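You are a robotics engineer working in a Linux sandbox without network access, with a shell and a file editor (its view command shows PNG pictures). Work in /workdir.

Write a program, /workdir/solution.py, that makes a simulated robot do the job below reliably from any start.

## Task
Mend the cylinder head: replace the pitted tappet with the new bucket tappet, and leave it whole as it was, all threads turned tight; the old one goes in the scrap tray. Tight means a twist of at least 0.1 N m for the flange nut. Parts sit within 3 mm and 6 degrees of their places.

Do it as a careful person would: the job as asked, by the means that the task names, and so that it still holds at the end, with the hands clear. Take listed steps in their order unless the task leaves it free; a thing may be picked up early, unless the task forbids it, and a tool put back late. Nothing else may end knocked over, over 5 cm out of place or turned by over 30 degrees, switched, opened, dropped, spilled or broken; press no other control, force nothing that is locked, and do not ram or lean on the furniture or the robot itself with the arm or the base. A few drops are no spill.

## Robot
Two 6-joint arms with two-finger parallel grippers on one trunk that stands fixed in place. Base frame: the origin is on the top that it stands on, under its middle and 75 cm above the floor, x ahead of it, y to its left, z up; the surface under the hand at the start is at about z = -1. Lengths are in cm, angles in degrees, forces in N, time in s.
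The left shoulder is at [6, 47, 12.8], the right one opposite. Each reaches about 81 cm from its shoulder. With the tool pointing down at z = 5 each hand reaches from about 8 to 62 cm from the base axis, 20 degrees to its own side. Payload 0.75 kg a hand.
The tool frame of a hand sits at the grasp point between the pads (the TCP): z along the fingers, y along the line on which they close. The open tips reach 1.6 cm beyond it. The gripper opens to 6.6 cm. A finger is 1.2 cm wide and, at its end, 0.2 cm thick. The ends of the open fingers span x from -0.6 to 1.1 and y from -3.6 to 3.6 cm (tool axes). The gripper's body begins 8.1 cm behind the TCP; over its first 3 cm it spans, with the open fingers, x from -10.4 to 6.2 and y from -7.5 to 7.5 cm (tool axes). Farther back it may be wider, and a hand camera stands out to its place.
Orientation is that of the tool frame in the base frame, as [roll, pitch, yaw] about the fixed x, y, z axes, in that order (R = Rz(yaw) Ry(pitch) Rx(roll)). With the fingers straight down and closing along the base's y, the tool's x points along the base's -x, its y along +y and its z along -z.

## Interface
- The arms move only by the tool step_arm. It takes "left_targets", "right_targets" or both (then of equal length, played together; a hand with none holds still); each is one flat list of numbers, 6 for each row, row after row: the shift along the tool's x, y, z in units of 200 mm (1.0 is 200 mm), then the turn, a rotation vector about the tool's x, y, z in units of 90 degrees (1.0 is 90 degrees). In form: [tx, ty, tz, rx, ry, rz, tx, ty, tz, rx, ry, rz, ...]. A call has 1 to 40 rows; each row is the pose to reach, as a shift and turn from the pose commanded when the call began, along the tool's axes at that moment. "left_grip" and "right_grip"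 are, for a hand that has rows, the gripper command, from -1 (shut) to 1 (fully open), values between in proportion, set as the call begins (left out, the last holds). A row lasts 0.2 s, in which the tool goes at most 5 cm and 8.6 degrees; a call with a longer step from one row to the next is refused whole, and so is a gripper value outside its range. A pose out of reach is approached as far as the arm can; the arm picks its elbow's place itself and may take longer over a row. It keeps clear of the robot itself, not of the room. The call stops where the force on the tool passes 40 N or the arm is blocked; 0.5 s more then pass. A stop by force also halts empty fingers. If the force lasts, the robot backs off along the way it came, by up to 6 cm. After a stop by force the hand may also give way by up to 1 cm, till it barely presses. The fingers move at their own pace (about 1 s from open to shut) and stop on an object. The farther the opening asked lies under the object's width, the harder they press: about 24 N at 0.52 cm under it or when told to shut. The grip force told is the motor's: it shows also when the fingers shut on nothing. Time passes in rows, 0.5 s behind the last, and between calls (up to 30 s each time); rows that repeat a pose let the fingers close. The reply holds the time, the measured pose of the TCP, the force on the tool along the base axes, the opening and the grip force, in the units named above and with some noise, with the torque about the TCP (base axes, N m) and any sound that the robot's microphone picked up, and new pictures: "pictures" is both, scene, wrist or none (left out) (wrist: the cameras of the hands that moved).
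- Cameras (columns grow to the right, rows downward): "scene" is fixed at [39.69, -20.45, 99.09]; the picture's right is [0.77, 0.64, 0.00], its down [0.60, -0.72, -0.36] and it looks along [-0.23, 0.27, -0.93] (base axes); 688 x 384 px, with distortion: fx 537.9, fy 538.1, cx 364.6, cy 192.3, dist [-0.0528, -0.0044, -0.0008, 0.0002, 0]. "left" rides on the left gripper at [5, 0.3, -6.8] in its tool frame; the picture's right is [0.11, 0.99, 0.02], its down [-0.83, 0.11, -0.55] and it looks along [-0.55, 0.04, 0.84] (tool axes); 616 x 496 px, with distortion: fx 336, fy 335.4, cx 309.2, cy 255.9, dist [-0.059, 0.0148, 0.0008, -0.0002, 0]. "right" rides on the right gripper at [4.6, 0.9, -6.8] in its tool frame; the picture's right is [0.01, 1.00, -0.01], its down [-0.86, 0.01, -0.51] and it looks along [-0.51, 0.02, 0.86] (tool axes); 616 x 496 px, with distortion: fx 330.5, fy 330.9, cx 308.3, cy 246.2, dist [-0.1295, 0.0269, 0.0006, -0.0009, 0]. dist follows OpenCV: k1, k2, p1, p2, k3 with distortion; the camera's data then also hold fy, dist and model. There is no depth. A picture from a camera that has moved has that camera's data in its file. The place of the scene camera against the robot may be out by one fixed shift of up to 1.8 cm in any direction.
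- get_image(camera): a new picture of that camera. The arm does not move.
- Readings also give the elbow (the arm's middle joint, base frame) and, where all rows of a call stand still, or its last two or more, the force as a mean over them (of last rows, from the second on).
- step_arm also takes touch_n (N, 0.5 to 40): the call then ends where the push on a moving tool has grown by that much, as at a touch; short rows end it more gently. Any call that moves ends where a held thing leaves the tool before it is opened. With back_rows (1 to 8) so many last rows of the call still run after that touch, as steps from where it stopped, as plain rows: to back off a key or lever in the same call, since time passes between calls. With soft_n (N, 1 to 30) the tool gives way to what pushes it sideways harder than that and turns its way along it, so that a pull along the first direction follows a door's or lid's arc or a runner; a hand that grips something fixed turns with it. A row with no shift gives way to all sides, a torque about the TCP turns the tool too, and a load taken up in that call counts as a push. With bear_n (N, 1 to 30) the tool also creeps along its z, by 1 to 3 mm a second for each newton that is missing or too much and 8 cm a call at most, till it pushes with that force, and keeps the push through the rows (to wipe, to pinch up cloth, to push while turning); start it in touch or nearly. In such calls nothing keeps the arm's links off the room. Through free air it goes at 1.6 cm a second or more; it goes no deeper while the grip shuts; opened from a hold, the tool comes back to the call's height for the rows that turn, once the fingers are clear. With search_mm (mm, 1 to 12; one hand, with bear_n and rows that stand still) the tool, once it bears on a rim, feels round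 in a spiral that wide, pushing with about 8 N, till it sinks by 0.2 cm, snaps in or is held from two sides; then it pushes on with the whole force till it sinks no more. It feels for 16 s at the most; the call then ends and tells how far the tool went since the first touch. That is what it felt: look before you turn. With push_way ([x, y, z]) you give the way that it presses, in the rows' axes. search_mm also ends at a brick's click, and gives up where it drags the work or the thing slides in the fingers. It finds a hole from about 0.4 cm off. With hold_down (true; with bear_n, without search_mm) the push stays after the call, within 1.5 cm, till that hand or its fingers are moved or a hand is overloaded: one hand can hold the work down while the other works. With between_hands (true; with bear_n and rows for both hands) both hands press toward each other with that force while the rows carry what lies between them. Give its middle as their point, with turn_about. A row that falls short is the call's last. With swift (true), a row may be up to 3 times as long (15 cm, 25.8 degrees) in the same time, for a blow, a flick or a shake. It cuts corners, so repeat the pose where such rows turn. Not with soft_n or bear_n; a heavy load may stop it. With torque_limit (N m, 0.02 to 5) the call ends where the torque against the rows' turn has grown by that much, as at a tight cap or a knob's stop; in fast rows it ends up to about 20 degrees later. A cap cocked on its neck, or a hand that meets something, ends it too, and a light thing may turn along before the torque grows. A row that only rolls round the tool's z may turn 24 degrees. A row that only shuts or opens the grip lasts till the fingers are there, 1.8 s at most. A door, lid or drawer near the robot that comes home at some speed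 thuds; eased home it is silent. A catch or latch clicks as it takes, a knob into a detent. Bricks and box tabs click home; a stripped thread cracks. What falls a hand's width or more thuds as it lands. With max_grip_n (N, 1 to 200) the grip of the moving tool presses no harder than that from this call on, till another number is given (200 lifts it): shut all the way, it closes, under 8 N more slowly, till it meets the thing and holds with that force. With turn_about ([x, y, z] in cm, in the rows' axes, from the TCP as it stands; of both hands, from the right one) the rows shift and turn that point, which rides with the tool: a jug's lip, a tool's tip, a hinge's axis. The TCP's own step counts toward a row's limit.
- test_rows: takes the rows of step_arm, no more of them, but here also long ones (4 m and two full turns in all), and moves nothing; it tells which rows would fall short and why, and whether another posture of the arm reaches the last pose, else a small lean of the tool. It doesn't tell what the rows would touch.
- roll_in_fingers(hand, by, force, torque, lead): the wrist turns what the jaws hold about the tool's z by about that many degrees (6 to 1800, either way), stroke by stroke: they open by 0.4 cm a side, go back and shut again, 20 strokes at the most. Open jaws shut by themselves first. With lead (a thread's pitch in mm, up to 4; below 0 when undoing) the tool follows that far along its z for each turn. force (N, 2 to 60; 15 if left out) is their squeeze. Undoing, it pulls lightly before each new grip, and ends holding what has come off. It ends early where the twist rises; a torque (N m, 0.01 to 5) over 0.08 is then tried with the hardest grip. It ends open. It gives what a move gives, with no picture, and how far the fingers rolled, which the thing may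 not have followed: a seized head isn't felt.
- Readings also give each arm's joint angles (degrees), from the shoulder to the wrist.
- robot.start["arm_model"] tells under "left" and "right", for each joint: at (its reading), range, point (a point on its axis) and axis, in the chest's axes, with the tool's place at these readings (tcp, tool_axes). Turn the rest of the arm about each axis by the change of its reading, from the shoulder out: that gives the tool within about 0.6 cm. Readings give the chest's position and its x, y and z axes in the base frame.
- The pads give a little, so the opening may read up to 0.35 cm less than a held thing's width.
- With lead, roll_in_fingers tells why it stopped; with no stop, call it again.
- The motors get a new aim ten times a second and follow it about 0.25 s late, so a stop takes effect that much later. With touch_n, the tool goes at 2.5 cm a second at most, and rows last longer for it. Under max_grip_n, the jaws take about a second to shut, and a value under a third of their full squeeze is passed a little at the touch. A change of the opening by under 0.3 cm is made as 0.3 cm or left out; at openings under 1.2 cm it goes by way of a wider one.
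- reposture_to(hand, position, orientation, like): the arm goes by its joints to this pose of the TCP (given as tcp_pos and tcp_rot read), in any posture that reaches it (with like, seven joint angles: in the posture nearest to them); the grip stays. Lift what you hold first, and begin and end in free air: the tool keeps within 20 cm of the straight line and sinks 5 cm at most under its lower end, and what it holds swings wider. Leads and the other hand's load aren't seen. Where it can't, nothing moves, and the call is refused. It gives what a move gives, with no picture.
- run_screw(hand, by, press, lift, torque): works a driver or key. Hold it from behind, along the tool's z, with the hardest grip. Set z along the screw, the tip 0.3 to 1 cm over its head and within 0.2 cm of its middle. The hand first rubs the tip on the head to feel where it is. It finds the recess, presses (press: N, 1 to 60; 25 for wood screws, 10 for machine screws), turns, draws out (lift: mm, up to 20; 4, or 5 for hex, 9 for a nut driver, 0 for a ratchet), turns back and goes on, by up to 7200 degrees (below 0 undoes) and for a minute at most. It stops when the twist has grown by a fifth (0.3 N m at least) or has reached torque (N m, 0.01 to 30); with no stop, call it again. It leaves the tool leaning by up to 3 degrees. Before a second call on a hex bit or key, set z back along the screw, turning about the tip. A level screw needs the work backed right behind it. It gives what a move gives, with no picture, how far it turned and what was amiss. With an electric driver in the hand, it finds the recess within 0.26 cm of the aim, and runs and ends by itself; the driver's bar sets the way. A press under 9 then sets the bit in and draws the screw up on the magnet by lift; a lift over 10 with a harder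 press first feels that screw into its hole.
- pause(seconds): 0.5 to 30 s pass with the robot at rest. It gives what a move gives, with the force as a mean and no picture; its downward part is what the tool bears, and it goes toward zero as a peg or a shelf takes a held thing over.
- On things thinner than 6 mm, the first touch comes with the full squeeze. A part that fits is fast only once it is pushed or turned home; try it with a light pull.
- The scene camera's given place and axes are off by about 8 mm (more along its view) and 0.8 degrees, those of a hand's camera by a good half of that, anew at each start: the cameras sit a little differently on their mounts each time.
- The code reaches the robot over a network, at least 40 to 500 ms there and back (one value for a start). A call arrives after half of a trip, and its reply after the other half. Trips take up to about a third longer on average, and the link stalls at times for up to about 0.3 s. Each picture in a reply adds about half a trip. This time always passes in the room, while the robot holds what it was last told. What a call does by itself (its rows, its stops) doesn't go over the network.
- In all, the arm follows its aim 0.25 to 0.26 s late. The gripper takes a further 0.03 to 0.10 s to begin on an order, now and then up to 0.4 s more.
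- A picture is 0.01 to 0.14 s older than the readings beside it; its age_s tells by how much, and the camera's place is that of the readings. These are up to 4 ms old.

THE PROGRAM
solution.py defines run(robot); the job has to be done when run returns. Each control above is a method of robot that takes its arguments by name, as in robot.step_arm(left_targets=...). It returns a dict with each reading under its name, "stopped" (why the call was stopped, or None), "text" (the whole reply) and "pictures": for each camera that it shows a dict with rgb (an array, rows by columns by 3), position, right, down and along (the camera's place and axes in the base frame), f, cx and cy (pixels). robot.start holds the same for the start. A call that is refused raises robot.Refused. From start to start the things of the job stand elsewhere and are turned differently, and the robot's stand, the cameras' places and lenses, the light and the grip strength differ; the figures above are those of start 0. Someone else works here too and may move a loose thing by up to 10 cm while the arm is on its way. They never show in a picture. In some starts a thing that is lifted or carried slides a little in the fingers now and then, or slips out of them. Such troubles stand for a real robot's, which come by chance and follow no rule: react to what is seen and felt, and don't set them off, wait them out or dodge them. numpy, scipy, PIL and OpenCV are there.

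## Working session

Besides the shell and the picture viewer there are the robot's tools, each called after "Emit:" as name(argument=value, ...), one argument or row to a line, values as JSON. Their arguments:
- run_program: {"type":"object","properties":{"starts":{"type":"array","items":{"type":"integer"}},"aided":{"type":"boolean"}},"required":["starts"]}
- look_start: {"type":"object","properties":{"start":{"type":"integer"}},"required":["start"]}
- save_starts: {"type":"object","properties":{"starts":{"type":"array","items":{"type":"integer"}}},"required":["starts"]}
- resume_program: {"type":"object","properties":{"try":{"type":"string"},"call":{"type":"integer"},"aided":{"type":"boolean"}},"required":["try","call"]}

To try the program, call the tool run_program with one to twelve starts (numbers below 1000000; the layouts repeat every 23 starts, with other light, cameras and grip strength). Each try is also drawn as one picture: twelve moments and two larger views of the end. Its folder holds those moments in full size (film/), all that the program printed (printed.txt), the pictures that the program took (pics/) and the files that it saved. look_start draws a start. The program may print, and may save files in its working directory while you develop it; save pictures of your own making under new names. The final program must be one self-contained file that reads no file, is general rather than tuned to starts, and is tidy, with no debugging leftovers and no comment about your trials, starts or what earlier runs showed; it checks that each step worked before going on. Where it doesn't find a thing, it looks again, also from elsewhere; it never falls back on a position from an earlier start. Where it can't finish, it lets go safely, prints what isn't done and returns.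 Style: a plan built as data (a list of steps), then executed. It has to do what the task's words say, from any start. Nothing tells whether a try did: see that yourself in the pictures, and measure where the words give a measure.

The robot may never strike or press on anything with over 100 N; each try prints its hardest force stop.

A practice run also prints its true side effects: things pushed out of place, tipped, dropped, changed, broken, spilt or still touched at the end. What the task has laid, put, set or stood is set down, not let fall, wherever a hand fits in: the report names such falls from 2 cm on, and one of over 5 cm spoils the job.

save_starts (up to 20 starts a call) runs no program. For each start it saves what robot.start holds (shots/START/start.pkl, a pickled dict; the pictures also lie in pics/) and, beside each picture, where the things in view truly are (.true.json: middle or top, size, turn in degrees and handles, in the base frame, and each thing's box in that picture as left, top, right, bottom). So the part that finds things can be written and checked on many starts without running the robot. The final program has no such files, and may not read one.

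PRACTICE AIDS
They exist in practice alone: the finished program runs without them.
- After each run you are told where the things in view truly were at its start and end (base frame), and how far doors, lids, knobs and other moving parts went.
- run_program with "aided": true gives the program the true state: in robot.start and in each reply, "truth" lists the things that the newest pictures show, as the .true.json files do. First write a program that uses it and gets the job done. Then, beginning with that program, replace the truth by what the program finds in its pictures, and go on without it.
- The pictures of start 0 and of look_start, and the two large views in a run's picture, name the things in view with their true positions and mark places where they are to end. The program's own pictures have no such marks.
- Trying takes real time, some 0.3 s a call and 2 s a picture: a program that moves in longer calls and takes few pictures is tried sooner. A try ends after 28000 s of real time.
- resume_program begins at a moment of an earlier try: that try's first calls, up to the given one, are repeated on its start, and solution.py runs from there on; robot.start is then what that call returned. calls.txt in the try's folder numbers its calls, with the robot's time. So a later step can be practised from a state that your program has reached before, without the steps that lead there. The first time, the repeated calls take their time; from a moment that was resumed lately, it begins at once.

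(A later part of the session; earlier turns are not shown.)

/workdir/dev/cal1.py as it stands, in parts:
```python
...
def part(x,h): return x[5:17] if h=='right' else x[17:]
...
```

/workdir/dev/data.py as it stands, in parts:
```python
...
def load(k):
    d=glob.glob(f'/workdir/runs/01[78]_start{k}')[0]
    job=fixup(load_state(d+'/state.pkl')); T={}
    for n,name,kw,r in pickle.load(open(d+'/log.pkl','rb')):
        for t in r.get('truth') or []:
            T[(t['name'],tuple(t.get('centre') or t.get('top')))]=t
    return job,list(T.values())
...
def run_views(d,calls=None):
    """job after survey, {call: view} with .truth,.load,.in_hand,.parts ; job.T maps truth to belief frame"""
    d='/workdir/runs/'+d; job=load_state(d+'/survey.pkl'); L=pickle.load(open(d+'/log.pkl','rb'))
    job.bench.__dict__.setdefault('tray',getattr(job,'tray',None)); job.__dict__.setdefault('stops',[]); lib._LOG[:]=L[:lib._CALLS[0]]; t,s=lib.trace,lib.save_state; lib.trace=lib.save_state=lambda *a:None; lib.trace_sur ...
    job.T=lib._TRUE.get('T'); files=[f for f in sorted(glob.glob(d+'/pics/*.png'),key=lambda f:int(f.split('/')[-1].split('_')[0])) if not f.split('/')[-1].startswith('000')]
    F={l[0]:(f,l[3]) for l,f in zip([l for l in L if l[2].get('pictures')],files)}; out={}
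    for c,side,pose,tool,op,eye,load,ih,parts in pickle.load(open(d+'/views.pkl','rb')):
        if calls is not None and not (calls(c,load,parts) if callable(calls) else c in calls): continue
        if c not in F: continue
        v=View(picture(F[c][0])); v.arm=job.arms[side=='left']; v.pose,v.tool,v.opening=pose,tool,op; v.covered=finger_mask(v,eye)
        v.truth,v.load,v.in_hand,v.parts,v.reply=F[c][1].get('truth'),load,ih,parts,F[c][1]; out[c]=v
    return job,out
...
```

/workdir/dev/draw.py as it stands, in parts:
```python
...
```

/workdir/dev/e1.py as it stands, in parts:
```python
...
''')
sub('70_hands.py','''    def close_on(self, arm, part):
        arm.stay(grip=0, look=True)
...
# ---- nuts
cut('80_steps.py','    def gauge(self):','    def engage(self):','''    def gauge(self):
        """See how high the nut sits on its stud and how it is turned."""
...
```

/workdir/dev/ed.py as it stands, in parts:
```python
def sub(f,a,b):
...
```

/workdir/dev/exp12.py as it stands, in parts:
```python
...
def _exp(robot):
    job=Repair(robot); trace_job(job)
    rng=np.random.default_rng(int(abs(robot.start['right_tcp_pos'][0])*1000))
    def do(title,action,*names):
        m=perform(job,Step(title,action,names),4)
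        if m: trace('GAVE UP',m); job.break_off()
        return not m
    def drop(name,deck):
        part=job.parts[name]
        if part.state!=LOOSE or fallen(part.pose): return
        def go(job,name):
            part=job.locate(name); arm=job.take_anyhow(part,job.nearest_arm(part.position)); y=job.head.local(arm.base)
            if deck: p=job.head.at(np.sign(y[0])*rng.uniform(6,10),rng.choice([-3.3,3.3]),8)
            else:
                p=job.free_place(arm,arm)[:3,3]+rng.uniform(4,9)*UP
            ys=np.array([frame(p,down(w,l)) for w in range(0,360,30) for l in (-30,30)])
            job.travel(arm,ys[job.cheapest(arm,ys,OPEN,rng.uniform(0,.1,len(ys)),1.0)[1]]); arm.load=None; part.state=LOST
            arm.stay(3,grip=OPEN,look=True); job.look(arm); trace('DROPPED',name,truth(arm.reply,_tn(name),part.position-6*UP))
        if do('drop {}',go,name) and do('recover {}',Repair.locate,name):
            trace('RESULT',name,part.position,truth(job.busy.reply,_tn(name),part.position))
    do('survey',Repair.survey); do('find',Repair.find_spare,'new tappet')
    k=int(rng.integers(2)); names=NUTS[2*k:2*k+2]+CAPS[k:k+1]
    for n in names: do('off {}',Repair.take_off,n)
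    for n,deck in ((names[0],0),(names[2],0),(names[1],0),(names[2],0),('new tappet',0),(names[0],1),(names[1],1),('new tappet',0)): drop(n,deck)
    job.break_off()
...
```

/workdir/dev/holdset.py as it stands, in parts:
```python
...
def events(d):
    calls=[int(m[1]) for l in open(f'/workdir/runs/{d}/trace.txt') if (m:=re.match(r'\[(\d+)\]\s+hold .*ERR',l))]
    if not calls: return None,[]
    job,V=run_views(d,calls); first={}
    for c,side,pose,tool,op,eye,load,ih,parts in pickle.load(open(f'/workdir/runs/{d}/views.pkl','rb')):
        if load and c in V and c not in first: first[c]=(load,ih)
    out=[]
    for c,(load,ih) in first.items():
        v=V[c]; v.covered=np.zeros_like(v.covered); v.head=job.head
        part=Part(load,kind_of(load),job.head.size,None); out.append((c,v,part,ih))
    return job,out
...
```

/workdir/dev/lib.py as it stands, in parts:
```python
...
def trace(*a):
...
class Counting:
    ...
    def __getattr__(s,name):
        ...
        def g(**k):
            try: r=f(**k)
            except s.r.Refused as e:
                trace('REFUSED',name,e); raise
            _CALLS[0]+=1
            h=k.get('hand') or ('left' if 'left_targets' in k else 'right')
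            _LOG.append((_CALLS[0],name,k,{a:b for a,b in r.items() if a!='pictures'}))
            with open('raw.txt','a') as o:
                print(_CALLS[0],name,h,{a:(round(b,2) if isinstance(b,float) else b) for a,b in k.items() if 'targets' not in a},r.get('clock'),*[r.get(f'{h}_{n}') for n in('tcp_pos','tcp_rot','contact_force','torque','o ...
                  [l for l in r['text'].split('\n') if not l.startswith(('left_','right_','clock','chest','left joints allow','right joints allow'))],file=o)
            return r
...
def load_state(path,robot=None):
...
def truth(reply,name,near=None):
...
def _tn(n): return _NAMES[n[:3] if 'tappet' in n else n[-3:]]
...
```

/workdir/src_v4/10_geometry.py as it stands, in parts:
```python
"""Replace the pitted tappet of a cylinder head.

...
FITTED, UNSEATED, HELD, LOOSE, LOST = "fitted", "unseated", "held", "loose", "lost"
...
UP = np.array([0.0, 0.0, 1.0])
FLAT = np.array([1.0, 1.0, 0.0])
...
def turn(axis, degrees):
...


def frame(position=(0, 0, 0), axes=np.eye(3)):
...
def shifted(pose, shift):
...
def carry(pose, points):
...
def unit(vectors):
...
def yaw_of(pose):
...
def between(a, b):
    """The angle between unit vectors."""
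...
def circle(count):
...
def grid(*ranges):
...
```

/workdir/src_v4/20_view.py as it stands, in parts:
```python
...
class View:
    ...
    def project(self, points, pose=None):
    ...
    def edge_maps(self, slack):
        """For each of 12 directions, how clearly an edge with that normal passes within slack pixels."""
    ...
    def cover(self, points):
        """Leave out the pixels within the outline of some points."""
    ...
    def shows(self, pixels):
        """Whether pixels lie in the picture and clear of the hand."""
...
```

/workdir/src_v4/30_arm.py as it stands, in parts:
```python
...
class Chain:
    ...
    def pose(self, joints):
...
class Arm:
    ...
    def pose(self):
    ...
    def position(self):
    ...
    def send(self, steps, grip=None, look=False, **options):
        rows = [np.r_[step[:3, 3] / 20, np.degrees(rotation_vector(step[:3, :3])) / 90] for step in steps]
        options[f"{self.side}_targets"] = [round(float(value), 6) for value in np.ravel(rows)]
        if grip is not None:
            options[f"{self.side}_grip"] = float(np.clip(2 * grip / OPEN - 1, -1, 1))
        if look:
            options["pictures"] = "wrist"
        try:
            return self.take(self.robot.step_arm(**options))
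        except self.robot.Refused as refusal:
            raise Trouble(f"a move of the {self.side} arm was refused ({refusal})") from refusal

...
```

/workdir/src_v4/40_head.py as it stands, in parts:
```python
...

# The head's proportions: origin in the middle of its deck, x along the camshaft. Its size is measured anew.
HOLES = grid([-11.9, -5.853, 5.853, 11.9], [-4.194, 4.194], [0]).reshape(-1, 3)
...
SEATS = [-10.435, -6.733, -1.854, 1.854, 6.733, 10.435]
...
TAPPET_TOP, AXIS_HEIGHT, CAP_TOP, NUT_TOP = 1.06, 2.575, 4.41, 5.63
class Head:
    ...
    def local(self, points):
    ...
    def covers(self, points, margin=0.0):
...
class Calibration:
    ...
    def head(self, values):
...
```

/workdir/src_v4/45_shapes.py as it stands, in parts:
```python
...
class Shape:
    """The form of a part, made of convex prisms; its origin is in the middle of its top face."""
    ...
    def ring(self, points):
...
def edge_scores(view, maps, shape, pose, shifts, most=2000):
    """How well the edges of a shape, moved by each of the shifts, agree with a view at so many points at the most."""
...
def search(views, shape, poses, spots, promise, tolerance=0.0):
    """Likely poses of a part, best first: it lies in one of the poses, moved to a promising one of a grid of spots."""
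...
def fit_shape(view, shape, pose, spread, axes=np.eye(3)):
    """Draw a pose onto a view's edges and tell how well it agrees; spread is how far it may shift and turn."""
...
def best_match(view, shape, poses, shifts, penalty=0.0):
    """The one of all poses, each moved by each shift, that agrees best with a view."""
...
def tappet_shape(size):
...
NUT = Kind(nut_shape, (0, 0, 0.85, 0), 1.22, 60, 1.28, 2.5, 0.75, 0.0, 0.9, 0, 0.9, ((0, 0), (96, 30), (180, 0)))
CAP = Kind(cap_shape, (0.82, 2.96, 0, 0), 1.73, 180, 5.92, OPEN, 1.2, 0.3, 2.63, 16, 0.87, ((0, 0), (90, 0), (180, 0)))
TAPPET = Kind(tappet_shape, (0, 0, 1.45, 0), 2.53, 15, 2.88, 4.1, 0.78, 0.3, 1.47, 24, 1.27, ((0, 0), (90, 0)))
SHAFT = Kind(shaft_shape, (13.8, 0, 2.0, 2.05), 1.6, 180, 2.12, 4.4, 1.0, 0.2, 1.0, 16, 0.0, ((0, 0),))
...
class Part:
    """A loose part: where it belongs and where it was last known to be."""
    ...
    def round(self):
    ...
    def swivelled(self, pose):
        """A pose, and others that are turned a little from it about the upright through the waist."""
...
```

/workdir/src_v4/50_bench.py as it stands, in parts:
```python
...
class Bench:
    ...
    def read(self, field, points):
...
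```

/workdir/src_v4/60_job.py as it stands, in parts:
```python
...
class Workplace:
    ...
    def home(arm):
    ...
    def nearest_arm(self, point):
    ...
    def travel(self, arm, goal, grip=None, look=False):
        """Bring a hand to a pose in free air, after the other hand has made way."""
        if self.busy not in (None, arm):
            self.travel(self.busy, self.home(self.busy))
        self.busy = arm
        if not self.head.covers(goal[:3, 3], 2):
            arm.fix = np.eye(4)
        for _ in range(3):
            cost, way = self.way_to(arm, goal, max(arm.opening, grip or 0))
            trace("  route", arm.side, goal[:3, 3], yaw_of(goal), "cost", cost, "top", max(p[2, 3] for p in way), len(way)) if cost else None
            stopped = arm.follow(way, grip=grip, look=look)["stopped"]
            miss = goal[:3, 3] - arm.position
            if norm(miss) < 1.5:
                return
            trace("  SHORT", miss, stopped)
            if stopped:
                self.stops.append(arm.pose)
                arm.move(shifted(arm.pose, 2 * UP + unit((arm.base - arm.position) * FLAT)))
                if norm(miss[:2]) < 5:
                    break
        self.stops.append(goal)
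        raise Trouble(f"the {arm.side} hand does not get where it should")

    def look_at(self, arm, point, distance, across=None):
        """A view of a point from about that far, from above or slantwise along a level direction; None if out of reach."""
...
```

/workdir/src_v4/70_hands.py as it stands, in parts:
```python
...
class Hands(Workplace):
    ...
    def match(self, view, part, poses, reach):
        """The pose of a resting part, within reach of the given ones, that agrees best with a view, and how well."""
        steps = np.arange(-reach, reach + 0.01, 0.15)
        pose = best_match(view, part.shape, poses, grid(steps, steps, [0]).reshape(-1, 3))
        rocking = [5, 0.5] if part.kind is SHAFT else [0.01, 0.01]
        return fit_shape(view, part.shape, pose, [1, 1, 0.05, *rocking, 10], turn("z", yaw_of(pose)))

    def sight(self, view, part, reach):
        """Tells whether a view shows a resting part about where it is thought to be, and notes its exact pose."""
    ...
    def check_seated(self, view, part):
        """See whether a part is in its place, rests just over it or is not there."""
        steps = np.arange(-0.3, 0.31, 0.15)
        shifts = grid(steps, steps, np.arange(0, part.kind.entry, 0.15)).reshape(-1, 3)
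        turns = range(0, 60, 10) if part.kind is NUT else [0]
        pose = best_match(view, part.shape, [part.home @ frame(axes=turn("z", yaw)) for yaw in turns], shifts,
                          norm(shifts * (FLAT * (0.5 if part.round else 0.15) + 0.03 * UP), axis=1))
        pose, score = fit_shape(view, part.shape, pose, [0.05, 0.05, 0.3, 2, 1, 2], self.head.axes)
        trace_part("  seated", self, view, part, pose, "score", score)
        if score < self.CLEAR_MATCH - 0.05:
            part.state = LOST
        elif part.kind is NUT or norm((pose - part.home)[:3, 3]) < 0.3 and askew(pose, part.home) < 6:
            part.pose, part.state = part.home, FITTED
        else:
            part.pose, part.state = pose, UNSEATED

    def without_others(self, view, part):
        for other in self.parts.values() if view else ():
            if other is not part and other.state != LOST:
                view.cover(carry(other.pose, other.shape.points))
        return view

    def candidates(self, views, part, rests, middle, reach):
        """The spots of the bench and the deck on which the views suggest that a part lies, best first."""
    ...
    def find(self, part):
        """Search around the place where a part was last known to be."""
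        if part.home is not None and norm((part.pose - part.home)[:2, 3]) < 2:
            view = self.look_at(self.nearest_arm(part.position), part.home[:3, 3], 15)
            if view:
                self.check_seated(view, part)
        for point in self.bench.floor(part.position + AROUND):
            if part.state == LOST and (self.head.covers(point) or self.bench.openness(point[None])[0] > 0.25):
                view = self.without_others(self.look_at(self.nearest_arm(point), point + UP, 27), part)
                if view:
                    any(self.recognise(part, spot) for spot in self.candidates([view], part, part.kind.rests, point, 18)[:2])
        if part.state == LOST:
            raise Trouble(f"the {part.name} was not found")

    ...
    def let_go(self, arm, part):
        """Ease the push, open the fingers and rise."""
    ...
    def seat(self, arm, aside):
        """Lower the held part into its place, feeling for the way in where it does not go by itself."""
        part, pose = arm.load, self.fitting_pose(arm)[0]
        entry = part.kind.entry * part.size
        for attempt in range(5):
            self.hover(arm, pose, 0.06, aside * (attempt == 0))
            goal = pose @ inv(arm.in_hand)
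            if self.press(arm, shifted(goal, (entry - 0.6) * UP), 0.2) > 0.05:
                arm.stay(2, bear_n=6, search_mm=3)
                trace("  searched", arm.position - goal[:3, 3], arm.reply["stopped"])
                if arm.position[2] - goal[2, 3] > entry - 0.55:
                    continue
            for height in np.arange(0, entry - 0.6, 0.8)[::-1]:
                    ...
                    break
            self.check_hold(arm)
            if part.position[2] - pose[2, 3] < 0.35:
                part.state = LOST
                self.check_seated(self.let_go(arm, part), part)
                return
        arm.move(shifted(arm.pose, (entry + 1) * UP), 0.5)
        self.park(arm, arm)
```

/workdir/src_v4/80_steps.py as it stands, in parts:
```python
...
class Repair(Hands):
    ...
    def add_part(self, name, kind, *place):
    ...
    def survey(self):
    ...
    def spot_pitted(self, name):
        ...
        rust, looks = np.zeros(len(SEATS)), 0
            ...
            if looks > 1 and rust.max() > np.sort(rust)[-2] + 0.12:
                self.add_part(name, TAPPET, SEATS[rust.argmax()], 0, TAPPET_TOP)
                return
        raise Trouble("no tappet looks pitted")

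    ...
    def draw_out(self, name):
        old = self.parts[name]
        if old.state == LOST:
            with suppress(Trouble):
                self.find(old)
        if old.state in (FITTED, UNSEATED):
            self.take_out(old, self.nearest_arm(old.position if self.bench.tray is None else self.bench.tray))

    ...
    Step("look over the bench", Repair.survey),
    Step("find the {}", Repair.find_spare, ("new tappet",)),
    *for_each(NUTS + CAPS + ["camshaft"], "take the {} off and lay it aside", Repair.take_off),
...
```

```bash
cd /workdir/dev && cat > seatset.py <<'EOF'
# benchmark of check_seated on logged views: (kind, present?, view angle) -> state/score
from data import *
rows=[]
for d in sorted(glob.glob('/workdir/runs/026_start*'))+sorted(glob.glob('/workdir/runs/025_start*'))[:6]:
    d=d.split('/')[-1]; tr=open(f'/workdir/runs/{d}/trace.txt').read().split('\n')
    at=lambda s:[int(l[1:l.index(']')]) for l in tr if 'STEP' in l and s in l][0]
    a,b=at('take the first bearing cap'),at('screw the first nut') if any('screw the first' in l for l in tr) else 500
    job,V=run_views(d,lambda c,load,parts:a<=c<=b); h=job.head; out=[]
    for c,v in V.items():
        if not h.covers(v.tool[:3,3],4): continue
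        v.head=h
        if v.load:
            kind=NUT if 'nut' in v.load else CAP if 'cap' in v.load else SHAFT if 'shaft' in v.load else TAPPET
            v.cover(carry(v.tool@v.in_hand,kind.form(h.size).points))
        items=[]
        for n,(p,s) in v.parts.items():
            if 'tappet' in n: continue
            if s==FITTED or s==LOOSE and not h.covers(p[:3,3]): items.append((job.parts[n],s==FITTED))
        if 'pitted tappet' in v.parts and v.parts['camshaft'][1]==LOOSE:
            if v.parts['pitted tappet'][1]==FITTED: seat=h.local(v.parts['pitted tappet'][0][:3,3])[0]
            for x in SEATS:
                p=Part('t',TAPPET,h.size,frame(h.at(x,0,TAPPET_TOP),h.axes))
                if abs(x-seat)>1: items.append((p,True))
                elif v.parts['pitted tappet'][1]!=FITTED and v.parts['new tappet'][1] in(LOOSE,HELD) and v.tool[2,3]>h.position[2]+5: items.append((p,False))
        for p,there in items:
            px=v.project(carry(p.home,p.shape.points)); w=v.pose[:3,3]-p.home[:3,3]
            if v.shows(px).mean()<(.6 if p.kind is SHAFT else .85) or not 11<norm(w)<22: continue
            out.append((d,c,p,there,v,between(unit(w),UP),abs(unit(w)@h.axes[:,1])))
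    rng=np.random.default_rng(0); keep=[]
    for k in(NUT,CAP,TAPPET,SHAFT):
        for t in(0,1):
            L=[o for o in out if o[2].kind is k and o[3]==t]; keep+=[L[i] for i in rng.permutation(len(L))[:4]]
    for o in keep:
        got=[]; lib.trace_part=lambda tag,j,v,p,pose,*m:got.append((h.axes.T@(pose-p.home)[:3,3],m[1]))
        o[2].state=LOST; job.check_seated(o[4],o[2])
        rows.append((o[2].kind.form.__name__[:3],o[3],round(o[5]),round(o[6],1),o[2].state,round(got[0][1],2),got[0][0],o[0],o[1]))
pickle.dump(rows,open('/tmp/seatrows.pkl','wb'))
from collections import Counter
for k in('nut','cap','tap','sha'):
    for t in(True,False):
        R=[r for r in rows if r[0]==k and r[1]==t]
        if R: print(k,t,len(R),Counter(r[4] for r in R),np.percentile([r[5] for r in R],[0,10,50,90,100]))
for r in sorted(rows,key=lambda r:r[:3]):
    if (r[4]!=FITTED) if r[1] else (r[4]!=LOST or r[0]=='tap'): print(*r)
EOF
time python3 seatset.py
```

```text
nut False 72 Counter({'lost': 72}) [0.12 0.17 0.24 0.33 0.39]
cap True 72 Counter({'fitted': 72}) [0.55 0.57 0.62 0.67 0.71]
cap False 72 Counter({'lost': 65, 'unseated': 5, 'fitted': 2}) [0.14 0.25 0.33 0.44 0.57]
tap True 70 Counter({'fitted': 59, 'lost': 7, 'unseated': 4}) [0.33 0.47 0.78 0.87 0.93]
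tap False 17 Counter({'unseated': 16, 'fitted': 1}) [0.64 0.69 0.77 0.83 0.85]
sha True 72 Counter({'fitted': 70, 'lost': 2}) [0.43 0.51 0.61 0.68 0.71]
sha False 61 Counter({'lost': 61}) [0.11 0.13 0.16 0.21 0.23]
cap False 3 0.0 unseated 0.5 [-0.05 -0.07 -1.02] 026_start45 281
cap False 4 0.1 fitted 0.48 [-0.06 -0.12 -0.14] 025_start23 311
cap False 5 0.1 unseated 0.49 [-0.08  0.1  -0.4 ] 026_start35 290
cap False 5 0.1 unseated 0.46 [ 0.05  0.06 -0.81] 026_start42 314
cap False 6 0.0 fitted 0.46 [-0.01  0.03  0.24] 026_start42 373
cap False 7 0.1 unseated 0.52 [-0.    0.01 -0.88] 026_start42 315
cap False 78 0.0 unseated 0.57 [-0.01  0.02 -0.07] 026_start35 321
sha True 34 0.1 lost 0.43 [ 0.05 -0.    0.  ] 025_start27 412
sha True 34 0.1 lost 0.43 [ 0.04  0.   -0.01] 025_start27 423
tap False 16 0.0 fitted 0.69 [ 0.28 -0.03 -0.01] 025_start23 333
tap False 18 0.3 unseated 0.84 [0.2  0.26 0.11] 026_start36 336
tap False 19 0.0 unseated 0.64 [-0.3  -0.02  0.03] 026_start42 360
tap False 22 0.0 unseated 0.76 [ 0.43 -0.02  0.1 ] 025_start26 307
tap False 22 0.0 unseated 0.85 [ 0.43 -0.03  0.08] 025_start28 305
tap False 23 0.0 unseated 0.79 [0.49 0.03 0.16] 026_start35 316
tap False 23 0.0 unseated 0.83 [ 0.43 -0.05  0.09] 026_start45 301
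tap False 24 0.0 unseated 0.77 [0.48 0.01 0.07] 026_start37 290
tap False 24 0.1 unseated 0.73 [ 0.4  -0.05 -0.15] 026_start39 378
tap False 25 0.0 unseated 0.78 [ 0.45 -0.02  0.06] 026_start44 347
tap False 26 0.1 unseated 0.75 [ 0.34 -0.06 -0.12] 026_start32 351
tap False 26 0.0 unseated 0.69 [ 0.33 -0.04 -0.08] 026_start32 341
tap False 26 0.1 unseated 0.78 [-0.52  0.08  0.06] 026_start38 292
tap False 27 0.0 unseated 0.81 [ 0.46 -0.01 -0.04] 026_start40 402
tap False 28 0.0 unseated 0.79 [ 0.46 -0.02 -0.07] 026_start40 349
tap False 29 0.1 unseated 0.76 [ 0.36  0.09 -0.14] 026_start32 380
tap False 30 0.0 unseated 0.74 [ 0.34  0.01 -0.26] 026_start32 339
tap True 51 0.0 lost 0.33 [-0.08  0.04  0.3 ] 025_start27 342
tap True 57 0.1 lost 0.35 [-0.06 -0.04  0.04] 026_start39 363
tap True 59 0.0 lost 0.43 [-0.03 -0.06  0.01] 025_start23 339
tap True 59 0.1 lost 0.35 [-0.03  0.05 -0.  ] 025_start27 349
tap True 60 0.0 lost 0.38 [-0.04  0.11  0.  ] 026_start44 352
tap True 61 0.1 lost 0.37 [-0.02 -0.08  0.09] 026_start38 276
tap True 64 0.0 lost 0.45 [-0.18  0.06  1.42] 026_start39 389
tap True 65 0.0 unseated 0.53 [-0.19 -0.24  1.4 ] 025_start26 293
tap True 71 0.0 unseated 0.55 [-0.01 -0.14  1.1 ] 026_start44 334
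tap True 71 0.0 unseated 0.52 [-0.03 -0.1   1.  ] 025_start28 311
tap True 71 0.0 unseated 0.56 [-0.03 -0.2   1.01] 025_start28 291
real	1m14.067s
user	1m10.591s
sys	0m1.931s
```

```bash
cd /workdir/dev && cat > drops.py <<'EOF'
# where did slipped parts come to rest?
from data import *
import re
for d in sorted(glob.glob('/workdir/runs/0[23]*_start*')):
    try: tr=open(d+'/trace.txt').read().split('\n')
    except Exception: continue
    S=[(int(l[1:l.index(']')]),re.search('the (.*) slipped',l).group(1)) for l in tr if 'slipped' in l]
    if not S or (len(sys.argv)>1 and sys.argv[1] not in d): continue
    try: job=load_state(d+'/survey.pkl')
    except Exception as e: print(d,e); continue
    L=pickle.load(open(d+'/log.pkl','rb')); h=job.head
    for c,n in S:
        l=L[c-1]; side='left' if 'left_targets' in l[2] else 'right'; p=np.array(l[3][side+'_tcp_pos']); rest=None
        for m in L[c:c+6]:
            t=truth(m[3],lib._tn(n),p-[0,0,8])
            if t: rest=t[0]
        print(d[14:],c,n,'hand',h.local(p).round(0),'rest',rest and (h.local(np.array(rest[0])).round(1),rest[2]),(l[3]['stopped'] or '')[:22],len(l[2][side+'_targets'])//6)
EOF
python3 drops.py
```

```text
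020_start1 326 camshaft hand [-1.  1.  7.] rest (array([-2.9,  0.6,  3.5]), 63) stopped in row 6 (left 32
021_start0 263 first bearing cap hand [-23.  16.  10.] rest (array([-16.9,  14.3,  -8.2]), 180) stopped in row 15 (rig 22
021_start0 334 camshaft hand [ -3. -12.   4.] rest (array([-21.3, -34.2, -82.7]), 125) stopped in row 9 (righ 15
022_start13 551 third nut hand [ 4. -3.  8.] rest (array([ 4.6, -2.1,  5.7]), 0) stopped in row 4 (left 4
022_start17 397 new tappet hand [38. -1. 10.] rest (array([47.3,  1.5, -7.8]), 90) stopped in row 10 (lef 28
024_start0 249 second bearing cap hand [-23.  15.  -5.] rest (array([-23.4,  14. ,  -8.2]), 90) stopped in row 5 (righ 5
025_start27 280 camshaft hand [49. 21. 19.] rest (array([55.1,  3.6, -7.7]), 6) stopped in row 1 (righ 15
025_start29 339 camshaft hand [1. 1. 9.] rest (array([-1.6, -0.1,  2.7]), 1) stopped in row 6 (righ 25
025_start30 504 second nut hand [-4.  2.  8.] rest (array([-4.2,  2. ,  5.3]), 0) stopped in row 6 (righ 6
025_start32 456 first bearing cap hand [34. 23.  1.] rest (array([33.4, 23.2, -8.6]), 0) stopped in row 5 (righ 28
025_start33 236 first bearing cap hand [-4.  0.  9.] rest None stopped in row 15 (rig 15
025_start33 360 second bearing cap hand [45. 21. -5.] rest (array([44.8, 21.1, -8.6]), 0) stopped in row 5 (righ 5
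026_start32 312 pitted tappet hand [-3.  1. 12.] rest (array([1.1, 4.3, 1.3]), 90) stopped in row 7 (righ 19
026_start35 370 second bearing cap hand [21. 11.  4.] rest (array([22.8, 12.3, -8.4]), 0) stopped in row 7 (left 29
026_start36 277 second bearing cap hand [ 4. -1.  6.] rest (array([ 4.6, -0. ,  7.2]), 0) stopped in row 9 (left 15
```

```bash
cd /workdir/dev && cat > bore.py <<'EOF'
from data import *
rows=pickle.load(open('/tmp/seatrows.pkl','rb'))
from collections import defaultdict
D=defaultdict(set)
for r in rows:
    if r[0]=='tap' and r[2]<50: D[r[7]].add(r[8])
E=[];F=[]
for d,cs in D.items():
    job,V=run_views(d,cs); h=job.head
    for c,v in V.items():
        v.head=h
        if v.load: v.cover(carry(v.tool@v.in_hand,tappet_shape(h.size).points))
        maps=v.edge_maps(1)
        for x in SEATS:
            p=frame(h.at(x,0,0),h.axes); w=v.pose[:3,3]-p[:3,3]; a=between(unit(w),UP)
            if v.shows(v.project(carry(p,1.5*circle(20)))).mean()<.85 or a>55: continue
            sh=grid([-.07,0,.07],[-.07,0,.07],[0]).reshape(-1,3)
            s=[edge_scores(v,maps,Shape(h.size).ring(r*circle(32)),p,sh).max() for r in(1.42,1.47,1.52)]
            t=edge_scores(v,maps,tappet_shape(h.size),shifted(p,TAPPET_TOP*h.size*UP),sh).max()
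            E.append((round(a),*np.round(s,2),round(t,2),d,c,x))
for e in sorted(E):
    if e[2]>e[4]-.15: print(*e)
print(len(E))
for lo in range(0,55,10): print(lo,np.percentile([e[2] for e in E if lo<=e[0]<lo+10 and e[2]<e[4]] or [0],[50,100]),np.percentile([e[4] for e in E if lo<=e[0]<lo+10 and e[2]<e[4]] or [0],[0,50]))
EOF
python3 bore.py
```

```text
3 0.67 0.93 0.91 0.93 026_start42 316 1.854
4 0.48 0.9 0.95 0.91 026_start42 346 1.854
4 0.86 0.95 0.9 0.92 026_start42 336 1.854
10 0.57 0.68 0.77 0.78 026_start35 316 10.435
17 0.56 0.66 0.68 0.79 026_start43 275 -10.435
17 0.71 0.8 0.89 0.44 026_start36 336 -10.435
18 0.63 0.67 0.63 0.33 026_start42 360 6.733
20 0.64 0.73 0.81 0.42 025_start26 307 6.733
20 0.7 0.82 0.87 0.4 025_start28 305 6.733
21 0.55 0.69 0.72 0.72 025_start26 289 6.733
21 0.63 0.76 0.82 0.36 026_start35 316 6.733
22 0.55 0.67 0.72 0.81 025_start28 284 6.733
22 0.59 0.73 0.78 0.4 026_start37 290 -1.854
22 0.62 0.77 0.86 0.36 026_start45 301 -1.854
24 0.53 0.65 0.71 0.74 026_start37 272 -1.854
24 0.56 0.73 0.75 0.23 026_start32 351 -1.854
24 0.58 0.68 0.75 0.21 026_start32 341 -1.854
24 0.62 0.73 0.83 0.32 026_start44 347 6.733
25 0.54 0.67 0.72 0.78 026_start35 293 6.733
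25 0.6 0.7 0.78 0.23 026_start32 332 -1.854
25 0.64 0.79 0.81 0.18 026_start38 292 1.854
25 0.66 0.73 0.85 0.23 026_start40 402 -1.854
26 0.41 0.62 0.69 0.71 026_start44 330 6.733
26 0.6 0.74 0.79 0.25 026_start40 349 -1.854
27 0.58 0.72 0.76 0.19 026_start32 380 -1.854
28 0.62 0.72 0.77 0.13 026_start32 339 -1.854
50 0.34 0.3 0.28 0.44 026_start35 316 -6.733
51 0.35 0.31 0.3 0.43 025_start28 305 -6.733
51 0.37 0.35 0.34 0.43 025_start26 307 -6.733
52 0.36 0.33 0.32 0.41 026_start44 347 -6.733
53 0.35 0.32 0.29 0.39 025_start26 289 -6.733
53 0.35 0.33 0.31 0.39 026_start39 378 -6.733
54 0.38 0.31 0.25 0.4 025_start28 284 -6.733
55 0.35 0.29 0.21 0.37 026_start35 293 -6.733
106
0 [0.69 0.9 ] [0.84 0.88]
10 [0.48 0.68] [0.74 0.8 ]
20 [0.5  0.69] [0.71 0.78]
30 [0.15 0.45] [0.64 0.73]
40 [0.2  0.39] [0.48 0.7 ]
50 [0.3  0.35] [0.37 0.44]
```

```bash
cd /workdir/dev && cat > /tmp/e.py <<'EOF'
import sys; sys.path.insert(0,'/workdir/dev')
from ed import *
sub('70_hands.py','''        rocking = [5, 0.5] if part.kind is SHAFT else [0.01, 0.01]
        return fit_shape(view, part.shape, pose, [1, 1, 0.05, *rocking, 10], turn("z", yaw_of(pose)))
''','''        rocking = [5, 0.5] if part.kind is SHAFT else [0.01, 0.01]
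        swivel = 10 if len(part.swivelled(pose)) > 1 else 0.01
        return fit_shape(view, part.shape, pose, [1, 1, 0.05, *rocking, swivel], turn("z", yaw_of(pose)))
''')
sub('70_hands.py','''        """See whether a part is in its place, rests just over it or is not there."""
        steps = np.arange(-0.3, 0.31, 0.15)
        shifts = grid(steps, steps, np.arange(0, part.kind.entry, 0.15)).reshape(-1, 3)
        turns = range(0, 60, 10) if part.kind is NUT else [0]
        pose = best_match(view, part.shape, [part.home @ frame(axes=turn("z", yaw)) for yaw in turns], shifts,
                          norm(shifts * (FLAT * (0.5 if part.round else 0.15) + 0.03 * UP), axis=1))
''','''        """See whether a part is in its place, rests just over it or is not there; the deeper, the less its play."""
        steps, play = np.arange(-1.2, 1.21, 0.15), 0.1 if part.round else 0.28
        shifts = grid(steps, steps, np.arange(0, part.kind.entry + 0.1, 0.15)).reshape(-1, 3)
        shifts = shifts[norm(shifts * FLAT, axis=1) < play * (1 + 3 * (shifts[:, 2] / part.kind.entry) ** 2)]
        turns = range(0, 60, 10) if part.kind is NUT else [0]
        pose = best_match(view, part.shape, [part.home @ frame(axes=turn("z", yaw)) for yaw in turns], shifts,
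                          0.03 * norm(shifts * (FLAT / play + UP), axis=1))
''')
sub('70_hands.py','''        if part.home is not None and norm((part.pose - part.home)[:2, 3]) < 2:
            view = self.look_at(self.nearest_arm(part.position), part.home[:3, 3], 15)
            if view:
''','''        if part.home is not None and norm((part.pose - part.home)[:2, 3]) < 4:
            view = self.look_at_place(self.nearest_arm(part.position), part)
            if view:
''')
sub('70_hands.py','''    def without_others(self''','''    def look_at_place(self, arm, part):
        """A slantwise view, in which a part differs from the bore or the pedestal under it."""
        return self.look_at(arm, part.home[:3, 3], 15, self.head.axes[:, 1])

    def without_others(self''')
sub('70_hands.py','''            if part.position[2] - pose[2, 3] < 0.35:
                part.state = LOST
                self.check_seated(self.let_go(arm, part), part)
                return
''','''            if part.position[2] - pose[2, 3] < min(0.8, entry - 0.65):
                part.state = LOST
                view = self.let_go(arm, part)
                self.check_seated(part.kind is TAPPET and self.look_at_place(arm, part) or view, part)
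                return
''')
sub('60_job.py','''            if stopped:
                self.stops.append(arm.pose)''','''            if stopped or miss[2] < -1 and arm.push > 24:
                self.stops.append(arm.pose)''')
sub('80_steps.py','''                self.add_part(name, TAPPET, SEATS[rust.argmax()], 0, TAPPET_TOP)
                return
''','''                for index, seat in enumerate(SEATS):
                    self.add_part(name if index == rust.argmax() else f"tappet {index}", TAPPET, seat, 0, TAPPET_TOP)
                return
''')
sub('80_steps.py','''            if old.state == LOST:
                self.find(old)
            if old.state == LOOSE and''','''            if old.state == LOST:
                self.find(old)
            self.draw_out(name)
            if old.state == LOOSE and''')
EOF
python3 /tmp/e.py && cd .. && sh dev/build.sh && cd dev && python3 seatset.py | grep -v "tap True [5-7]"
```

```text
nut False 72 Counter({'lost': 72}) [0.12 0.17 0.23 0.29 0.4 ]
cap True 72 Counter({'fitted': 72}) [0.55 0.57 0.62 0.67 0.71]
cap False 72 Counter({'lost': 65, 'unseated': 5, 'fitted': 2}) [0.18 0.25 0.33 0.44 0.57]
tap False 17 Counter({'unseated': 8, 'lost': 6, 'fitted': 3}) [0.2  0.23 0.51 0.65 0.82]
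sha True 72 Counter({'fitted': 70, 'lost': 2}) [0.43 0.51 0.61 0.68 0.71]
sha False 61 Counter({'lost': 61}) [0.13 0.14 0.17 0.21 0.31]
cap False 3 0.0 unseated 0.5 [-0.05 -0.07 -1.02] 026_start45 281
cap False 4 0.1 fitted 0.48 [-0.06 -0.12 -0.14] 025_start23 311
cap False 5 0.1 unseated 0.49 [-0.08  0.1  -0.4 ] 026_start35 290
cap False 5 0.1 unseated 0.46 [ 0.05  0.06 -0.81] 026_start42 314
cap False 6 0.0 fitted 0.48 [-0.02  0.11  0.08] 026_start42 373
cap False 7 0.1 unseated 0.52 [-0.    0.01 -0.88] 026_start42 315
cap False 78 0.0 unseated 0.57 [ 0.04  0.17 -0.06] 026_start35 321
sha True 34 0.1 lost 0.43 [ 0.05 -0.    0.  ] 025_start27 412
sha True 34 0.1 lost 0.43 [ 0.04  0.   -0.01] 025_start27 423
tap False 16 0.0 fitted 0.65 [ 0.18 -0.04 -0.19] 025_start23 333
tap False 18 0.3 fitted 0.82 [0.17 0.22 0.01] 026_start36 336
tap False 19 0.0 fitted 0.61 [-0.23 -0.02 -0.12] 026_start42 360
tap False 22 0.0 unseated 0.62 [ 0.11  0.03 -0.35] 025_start26 307
tap False 22 0.0 unseated 0.59 [ 0.06  0.05 -0.57] 025_start28 305
tap False 23 0.0 unseated 0.65 [ 0.11 -0.01 -0.44] 026_start35 316
tap False 23 0.0 unseated 0.51 [ 0.06 -0.   -0.46] 026_start45 301
tap False 24 0.0 unseated 0.51 [ 0.03  0.   -0.45] 026_start37 290
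tap False 24 0.1 lost 0.42 [-0.04  0.03 -0.56] 026_start39 378
tap False 25 0.0 unseated 0.61 [-0.    0.02 -0.57] 026_start44 347
tap False 26 0.1 lost 0.42 [ 0.02  0.05 -0.37] 026_start32 351
tap False 26 0.0 unseated 0.46 [-0.    0.   -0.49] 026_start32 341
tap False 26 0.1 unseated 0.52 [-0.15 -0.05 -0.47] 026_start38 292
tap False 27 0.0 lost 0.23 [ 0.05 -0.03 -0.04] 026_start40 402
tap False 28 0.0 lost 0.22 [ 0.08 -0.04 -0.01] 026_start40 349
tap False 29 0.1 lost 0.27 [ 0.06 -0.04 -0.17] 026_start32 380
tap False 30 0.0 lost 0.2 [ 0.01 -0.01 -0.28] 026_start32 339
```

```bash
cd /workdir/dev && cat > t12.py <<'EOF'
from data import *
job,V=run_views('026_start32',range(312,381)); h=job.head
lib.trace=lambda *a:None
for i,x in enumerate(SEATS): job.add_part('pitted tappet' if i==2 else f'tappet {i}',TAPPET,x,0,TAPPET_TOP)
job.add_part('new tappet',TAPPET,0,0,0)
part=job.parts['pitted tappet']
for c,v in V.items():
    for n,(p,s) in v.parts.items(): job.parts[n].pose,job.parts[n].state=p,s
    part.state=LOST; v.head=h
    t=carry(job.T,truth(v.reply,'pitted tappet')[0][0])
    if not v.shows(v.project(t)): continue
    sp=job.candidates([job.without_others(v,part)],part,part.kind.rests,part.home[:3,3],18)
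    print(c,h.local(v.pose[:3,3]),h.local(t),[h.local(s).round(1) for s in sp[:3]])
EOF
python3 t12.py
```

```text
313 [ 2.93  0.09 14.46] [1.1  3.65 1.52] [array([-5.7, -1.8,  0. ]), array([1. , 3.4, 0. ]), array([-1.2, -0.1,  0. ])]
318 [ 3.95 -0.39 11.88] [1.1  3.65 1.52] [array([-6.9,  2.1,  0. ]), array([-8.5,  1.6,  0. ])]
319 [ 4.81 -0.4   9.35] [1.1  3.65 1.52] [array([-12.2,  -4.8,   0. ]), array([-8.2,  4.1,  0. ]), array([-8.8,  1.6,  0. ])]
327 [5.3  0.08 7.82] [1.31 3.73 1.52] [array([-0.9, 11.9, -9.2]), array([1.3, 3.7, 0. ])]
330 [ 5.31 -0.38 11.48] [1.1  3.65 1.52] [array([1. , 3.7, 0. ]), array([-7.2,  2.1,  0. ]), array([-7. , -1.9,  0. ])]
331 [ 3.11  0.3  15.7 ] [1.1  3.65 1.52] [array([1. , 3.7, 0. ]), array([-5.7, -1.8,  0. ]), array([-1.2, -0.1,  0. ])]
332 [ 3.85 -0.62 12.11] [1.1  3.65 1.52] [array([1. , 3.7, 0. ]), array([-7.3, -1.9,  0. ]), array([-6.4,  1.1,  0. ])]
333 [ 4.14 -0.97  9.64] [1.1  3.65 1.52] [array([1. , 3.7, 0. ]), array([-8.2,  4.4,  0. ]), array([-7.6, -1.9,  0. ])]
336 [ 4.26 -0.1   8.22] [1.2  3.64 1.52] [array([1. , 3.7, 0. ])]
339 [ 4.36 -0.18 11.79] [1.21 3.74 1.52] [array([-6.5, -3.5,  0. ]), array([-7.6, -2.2,  0. ]), array([-6.7,  1.1,  0. ])]
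340 [ 3.12 -0.11 15.92] [1.21 3.74 1.52] [array([-6. , -1.7,  0. ])]
341 [ 3.65 -0.56 12.38] [1.21 3.74 1.52] []
342 [ 3.7  -2.43 10.13] [1.21 3.74 1.52] [array([ 5.7, 13.1, -9.2]), array([ 3.1, 12.1, -9.2])]
346 [ 3.44 -3.32  8.09] [1.21 3.74 1.52] [array([ 3.1, 15.2, -9.2])]
349 [ 3.59 -3.12 11.54] [1.21 3.74 1.52] [array([1.3, 3.7, 0. ])]
350 [ 1.75 -2.98 15.77] [1.21 3.74 1.52] [array([1.3, 3.7, 0. ]), array([-1.3, -0.4,  0. ])]
351 [ 3.78 -0.93 12.57] [1.21 3.74 1.52] [array([1.3, 3.7, 0. ]), array([-6.6, -1.4,  0. ])]
352 [4.18 0.48 9.89] [1.21 3.74 1.52] [array([-7.3, -4.7,  0. ]), array([-7. , -1.9,  0. ]), array([-8.5, -1.5,  0. ])]
356 [ 4.33 -0.22  8.21] [1.31 3.73 1.41] [array([1.3, 3.7, 0. ])]
359 [ 4.18 -0.45 11.66] [1.2  3.64 1.41] [array([-7.3, -1.9,  0. ]), array([-6.2, -3.2,  0. ]), array([-6.7,  1.1,  0. ])]
360 [ 3.18 -0.07 16.  ] [1.2  3.64 1.41] [array([-1.2, -0.1,  0. ])]
361 [ 3.32 -0.25 12.96] [1.2  3.64 1.41] [array([-6.6,  2. ,  0. ]), array([-6.7, -1.7,  0. ])]
362 [ 3.43  0.34 10.56] [1.2  3.64 1.41] [array([-7.3, -2.2,  0. ])]
368 [ 3.45 -1.06  8.97] [1.14 3.03 1.52] [array([0.9, 3.1, 0. ])]
371 [ 3.46 -1.13 12.45] [1.27 3.33 1.41] [array([1.3, 3.4, 0. ])]
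372 [ 2.96 -1.64 15.73] [1.27 3.33 1.41] [array([1.3, 3.4, 0. ])]
373 [ 3.56 -0.51 12.72] [1.27 3.33 1.41] [array([1.3, 3.4, 0. ]), array([-6.3, -1.7,  0. ])]
374 [ 3.88  0.92 10.27] [1.27 3.33 1.41] [array([-7. , -4.7,  0. ]), array([-7.9, -1.5,  0. ])]
377 [3.96 1.4  8.46] [1.27 3.33 1.41] [array([-11. ,  -2.1,   0. ]), array([1.3, 3.4, 0. ]), array([  2.1, -12.7,  -9.2])]
380 [ 4.11  1.29 12.02] [1.27 3.33 1.41] [array([1.3, 3.4, 0. ]), array([-7.9, -1.8,  0. ]), array([-6.4, -4.8,  0. ])]
```

```bash
cd /workdir/dev && cat t9.py; echo ------; cat t10.py; echo -----; cat verd.py; ls -d ../runs/02[34]*; grep -h "DROPPED\|RESULT\|GAVE" ../runs/024*/trace.txt | cut -c1-130
```

```text
from data import *
import time
lib.trace=lambda *a: print(*[round(float(x),2) if isinstance(x,(float,np.floating)) else x for x in a])
for k in map(int,sys.argv[1:]):
    job,T=layout(k); print('layout',k)
    t=time.time(); new=job.add_part('new tappet',TAPPET,0,0,1); new.state=LOST; job.candidates(job.views,new,TAPPET.rests[:1],[15,0],[35,48]); print('t',round(time.time()-t))
    for arm in job.arms:
        for name,rest in (('first bearing cap',2),('first nut',1)):
            part=job.parts[name]; part.pose=shifted(part.lying(*part.kind.rests[rest])[0],[20,25*arm.sign,job.head.bench]); H=part.waist_holds(); h=H[tilt_of(H).argmax()]
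            arm.load,arm.in_hand,part.state=part,inv(h),HELD; job.free_place(arm,arm); arm.load=None
------
from data import *
import time,re
lib.trace=lambda *a: None
for d in sys.argv[1:]:
    L=open(f'../runs/{d}/trace.txt').read().split('\n'); want={}
    for i,l in enumerate(L):
        if 'DROPPED' in l or 'slipped' in l:
            for m in L[i:i+12]:
                g=re.match(r'\[(\d+)\] +candidate (.*?) [\d.]+ \[',m)
                if g: want[int(g.group(1))]=g.group(2); break
    job,V=run_views(d,list(want))
    if not hasattr(job.bench,'tray'): job.bench.tray=job.tray
    for c,v in V.items():
        job.add_part('new tappet',TAPPET,0,0,0); v.head=job.head
        for n,(p,s) in v.parts.items():
            if n in job.parts: job.parts[n].pose,job.parts[n].state=p,s
        part=job.parts[want[c]]; t=time.time(); out=[]
        lib.trace=lambda *a: out.append(a)
        job.candidates([job.without_others(v,part)],part,part.kind.rests,part.position,18)
        T=[carry(job.T,x['centre']) for x in v.truth if x['name']==lib._tn(part.name)]
        print(d,c,part.name,[(round(float(o[2]),2),'OK' if T and min(norm((o[3]-x)[:2]) for x in T)<1.3 else '-') for o in out],round(time.time()-t),'s')
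-----
import re,sys,glob,numpy as np
for d in sorted(glob.glob(f'/workdir/runs/{sys.argv[1]}_start*')):
    for l in open(d+'/trace.txt'):
        if ' verdict ' in l or ' recognise ' in l:
            m=re.search(r'\[(\d+)\] +(\w+) (.*?) (?:at|home) .* tilt ([\d.]+)(?: ERR \[(.*?)\].*ttilt (\d+))? scores (.*)',l)
            c,kind,name,tilt,err,tt,sc=m.groups(); e=np.linalg.norm([float(x) for x in err.split()]) if err else 99; sc=eval(sc)
            if kind=='recognise':
                if e<1.5 and max(s[1] for s in sc)<.5: print(d[-7:],c,name,'MISSED',tt,sc)
                continue
            best=max(sc,key=lambda s:s[1])
            flag='FALSE' if e>1.2 and best[2]>.5 else 'rej' if e>1.2 else 'LOW' if best[2]<=.5 else 'WRONG' if abs(float(tilt)-int(tt))>30 and not('tappet' in name and int(tt)==180 and float(tilt)==0) else 'ok'
            if flag!='rej': print(d[-7:],c,name.split()[-1],flag,tt,' '.join('%d:%d/%.2f'%s for s in sc))
../runs/023_start14
../runs/023_start18
../runs/024_start0
../runs/024_start14
../runs/024_start18
../runs/024_start21
../runs/024_start3
../runs/024_start8
[203] DROPPED third nut [([20.4, -26.9, -0.4], -148.0, 0)]
[229] RESULT third nut [ 23.81 -18.81   0.12] [([23.8, -18.8, -0.4], 53.0, 0)]
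[238] DROPPED second bearing cap [([0.2, -28.7, -0.2], 171.0, 90)]
[270] RESULT second bearing cap [ 14.4  -25.26   0.68] [([14.4, -25.4, -0.1], -40.0, 0)]
[285] DROPPED fourth nut []
[323] RESULT fourth nut [  4.02 -20.54   0.15] [([4.4, -20.8, -0.4], 113.0, 0)]
[332] DROPPED second bearing cap [([17.2, -23.7, -0.1], 121.0, 0)]
[335] RESULT second bearing cap [ 17.19 -23.63   0.71] [([17.2, -23.7, -0.1], 121.0, 0)]
[348] DROPPED new tappet [([19.8, 12.3, 0.5], -50.0, 90)]
[374] RESULT new tappet [20.19 14.92  1.32] [([20.0, 14.7, 0.3], -119.0, 180)]
[384] DROPPED third nut [([15.1, -9.0, 13.2], -100.0, 0)]
[391] GAVE UP the third nut lies out of reach
[401] DROPPED fourth nut [([9.9, -16.1, 8.8], -92.0, 95)]
[418] GAVE UP the fourth nut lies out of reach
[429] DROPPED new tappet [([16.4, 13.9, 0.3], -2.0, 0)]
[433] RESULT new tappet [16.58 14.2   1.38] [([16.4, 13.9, 0.3], -2.0, 0)]
[156] DROPPED first nut [([4.5, -20.9, 0.7], -176.0, 100)]
[199] GAVE UP the right hand does not get where it should
[219] DROPPED first bearing cap [([38.4, -41.5, 0.8], 160.0, 180)]
[335] RESULT first bearing cap [ 31.84 -40.5    1.92] [([32.1, -41.0, 0.8], -54.0, 0)]
[343] DROPPED second nut [([-7.8, -15.5, 0.6], 16.0, 0)]
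[346] RESULT second nut [ -8.13 -15.49   1.57] [([-7.8, -15.5, 0.6], 16.0, 0)]
[355] DROPPED first bearing cap [([-1.4, -19.9, 0.8], 165.0, 90)]
[375] RESULT first bearing cap [ 30.16 -39.4    1.88] [([30.5, -39.7, 0.8], 105.0, 0)]
[383] DROPPED new tappet [([14.4, -16.5, 9.1], -90.0, 0)]
[461] GAVE UP the left hand does not get where it should
[473] DROPPED second nut [([11.6, -13.5, 10.1], 90.0, 100)]
[476] GAVE UP the second nut lies out of reach
[176] DROPPED third nut [([24.5, 4.7, 0.3], 166.0, 95)]
[184] GAVE UP the third nut lies out of reach
[193] DROPPED second bearing cap [([7.3, 25.8, 0.3], -166.0, 180)]
[223] RESULT second bearing cap [24.43 15.36  1.52] [([24.2, 15.2, 0.3], 42.0, 0)]
[231] DROPPED fourth nut [([-2.7, 12.1, 0.2], -18.0, 98)]
[254] GAVE UP the fourth nut lies out of reach
[263] DROPPED second bearing cap [([-0.6, 14.2, 0.3], -153.0, 90)]
[308] RESULT second bearing cap [ 4.65 19.37  1.38] [([4.4, 19.4, 0.3], 26.0, 0)]
[319] DROPPED new tappet [([34.5, 15.7, 0.7], -135.0, 180)]
[322] RESULT new tappet [34.66 15.97  2.33] [([34.5, 15.7, 0.7], -135.0, 180)]
[332] DROPPED new tappet [([20.3, 29.7, 1.3], -117.0, 90)]
[353] GAVE UP the new tappet lies out of reach
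[175] DROPPED first nut [([13.5, 22.5, -0.1], 95.0, 0)]
[179] RESULT first nut [17.27 14.58  0.25] [([16.8, 14.3, -0.1], 58.0, 0)]
[187] DROPPED first bearing cap [([-0.5, 15.1, 0.0], 63.0, 90)]
[222] RESULT first bearing cap [ 8.51 21.15  0.81] [([8.1, 20.8, 0.1], -148.0, 0)]
[231] DROPPED second nut [([15.2, 18.1, -0.1], -45.0, 95)]
[286] RESULT second nut [ 0.65 16.48  0.35] [([0.2, 16.2, -0.1], -121.0, 0)]
[297] DROPPED first bearing cap [([11.4, 23.7, 0.1], -96.0, 180)]
[369] RESULT first bearing cap [19.76 22.92  0.79] [([19.4, 22.8, 0.1], -2.0, 0)]
[381] DROPPED new tappet [([13.4, -2.0, 8.0], -86.0, 0)]
[409] GAVE UP the new tappet lies out of reach
[422] DROPPED first nut [([16.4, 7.3, 8.8], 165.0, 0)]
[438] RESULT first nut [ 9.87 24.73  0.23] [([9.4, 24.5, -0.1], 167.0, 0)]
[447] DROPPED second nut [([17.3, 0.3, 8.9], -163.0, 92)]
[464] GAVE UP the second nut lies out of reach
[171] DROPPED first nut [([8.8, -30.5, -0.2], 44.0, 95)]
[203] RESULT first nut [  7.84 -25.     0.46] [([8.4, -24.8, -0.3], -52.0, 0)]
[211] DROPPED first bearing cap [([36.9, -36.6, -0.1], -62.0, 0)]
[214] RESULT first bearing cap [ 36.04 -37.09   0.92] [([36.9, -36.6, -0.1], -62.0, 0)]
[225] DROPPED second nut [([5.6, -22.0, -0.3], -36.0, 180)]
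[279] RESULT second nut [  1.87 -20.85   0.48] [([2.3, -20.6, -0.3], 159.0, 0)]
[287] DROPPED first bearing cap [([34.6, -45.1, -0.1], 82.0, 180)]
[316] RESULT first bearing cap [ 29.67 -38.44   0.94] [([30.5, -38.0, -0.1], -66.0, 0)]
[324] DROPPED new tappet [([6.1, -34.5, 0.3], -176.0, 180)]
[328] RESULT new tappet [  5.32 -34.46   1.82] [([6.1, -34.5, 0.3], -176.0, 180)]
[336] DROPPED first nut [([17.8, -16.7, 9.2], -101.0, 0)]
[350] RESULT first nut [  4.08 -26.97   0.38] [([4.6, -26.8, -0.3], -70.0, 0)]
[359] DROPPED second nut [([8.8, -17.3, 9.3], 172.0, 95)]
[361] GAVE UP the second nut lies out of reach
[371] DROPPED new tappet [([13.4, -17.3, 8.3], -98.0, 0)]
[414] GAVE UP the new tappet lies out of reach
[147] DROPPED third nut []
[177] RESULT third nut [ 6.33 14.86  0.91] [([6.7, 14.6, 0.4], -141.0, 0)]
[185] DROPPED second bearing cap [([24.9, 37.5, 0.7], 91.0, 0)]
[188] RESULT second bearing cap [24.13 38.21  1.42] [([24.9, 37.5, 0.7], 91.0, 0)]
[196] DROPPED fourth nut [([13.8, 16.2, 0.4], 147.0, 180)]
[226] RESULT fourth nut [12.59 17.14  0.9 ] [([13.1, 16.7, 0.4], 52.0, 0)]
[234] DROPPED second bearing cap [([12.9, 26.1, 0.6], 26.0, 90)]
[252] RESULT second bearing cap [16.68 25.13  1.39] [([17.3, 24.7, 0.7], 27.0, 0)]
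[263] DROPPED new tappet [([19.5, -19.4, 1.1], -2.0, 0)]
[266] RESULT new tappet [ 19.79 -19.28   2.26] [([19.5, -19.4, 1.1], -2.0, 0)]
[275] DROPPED third nut [([14.3, 5.3, 10.0], 102.0, 95)]
[277] GAVE UP the third nut lies out of reach
[290] DROPPED fourth nut [([19.1, 2.3, 9.9], -66.0, 0)]
[300] GAVE UP the fourth nut lies out of reach
[310] DROPPED new tappet [([20.1, -28.6, 1.1], 18.0, 0)]
[314] RESULT new tappet [ 20.47 -28.39   2.23] [([20.1, -28.6, 1.1], 18.0, 0)]
```

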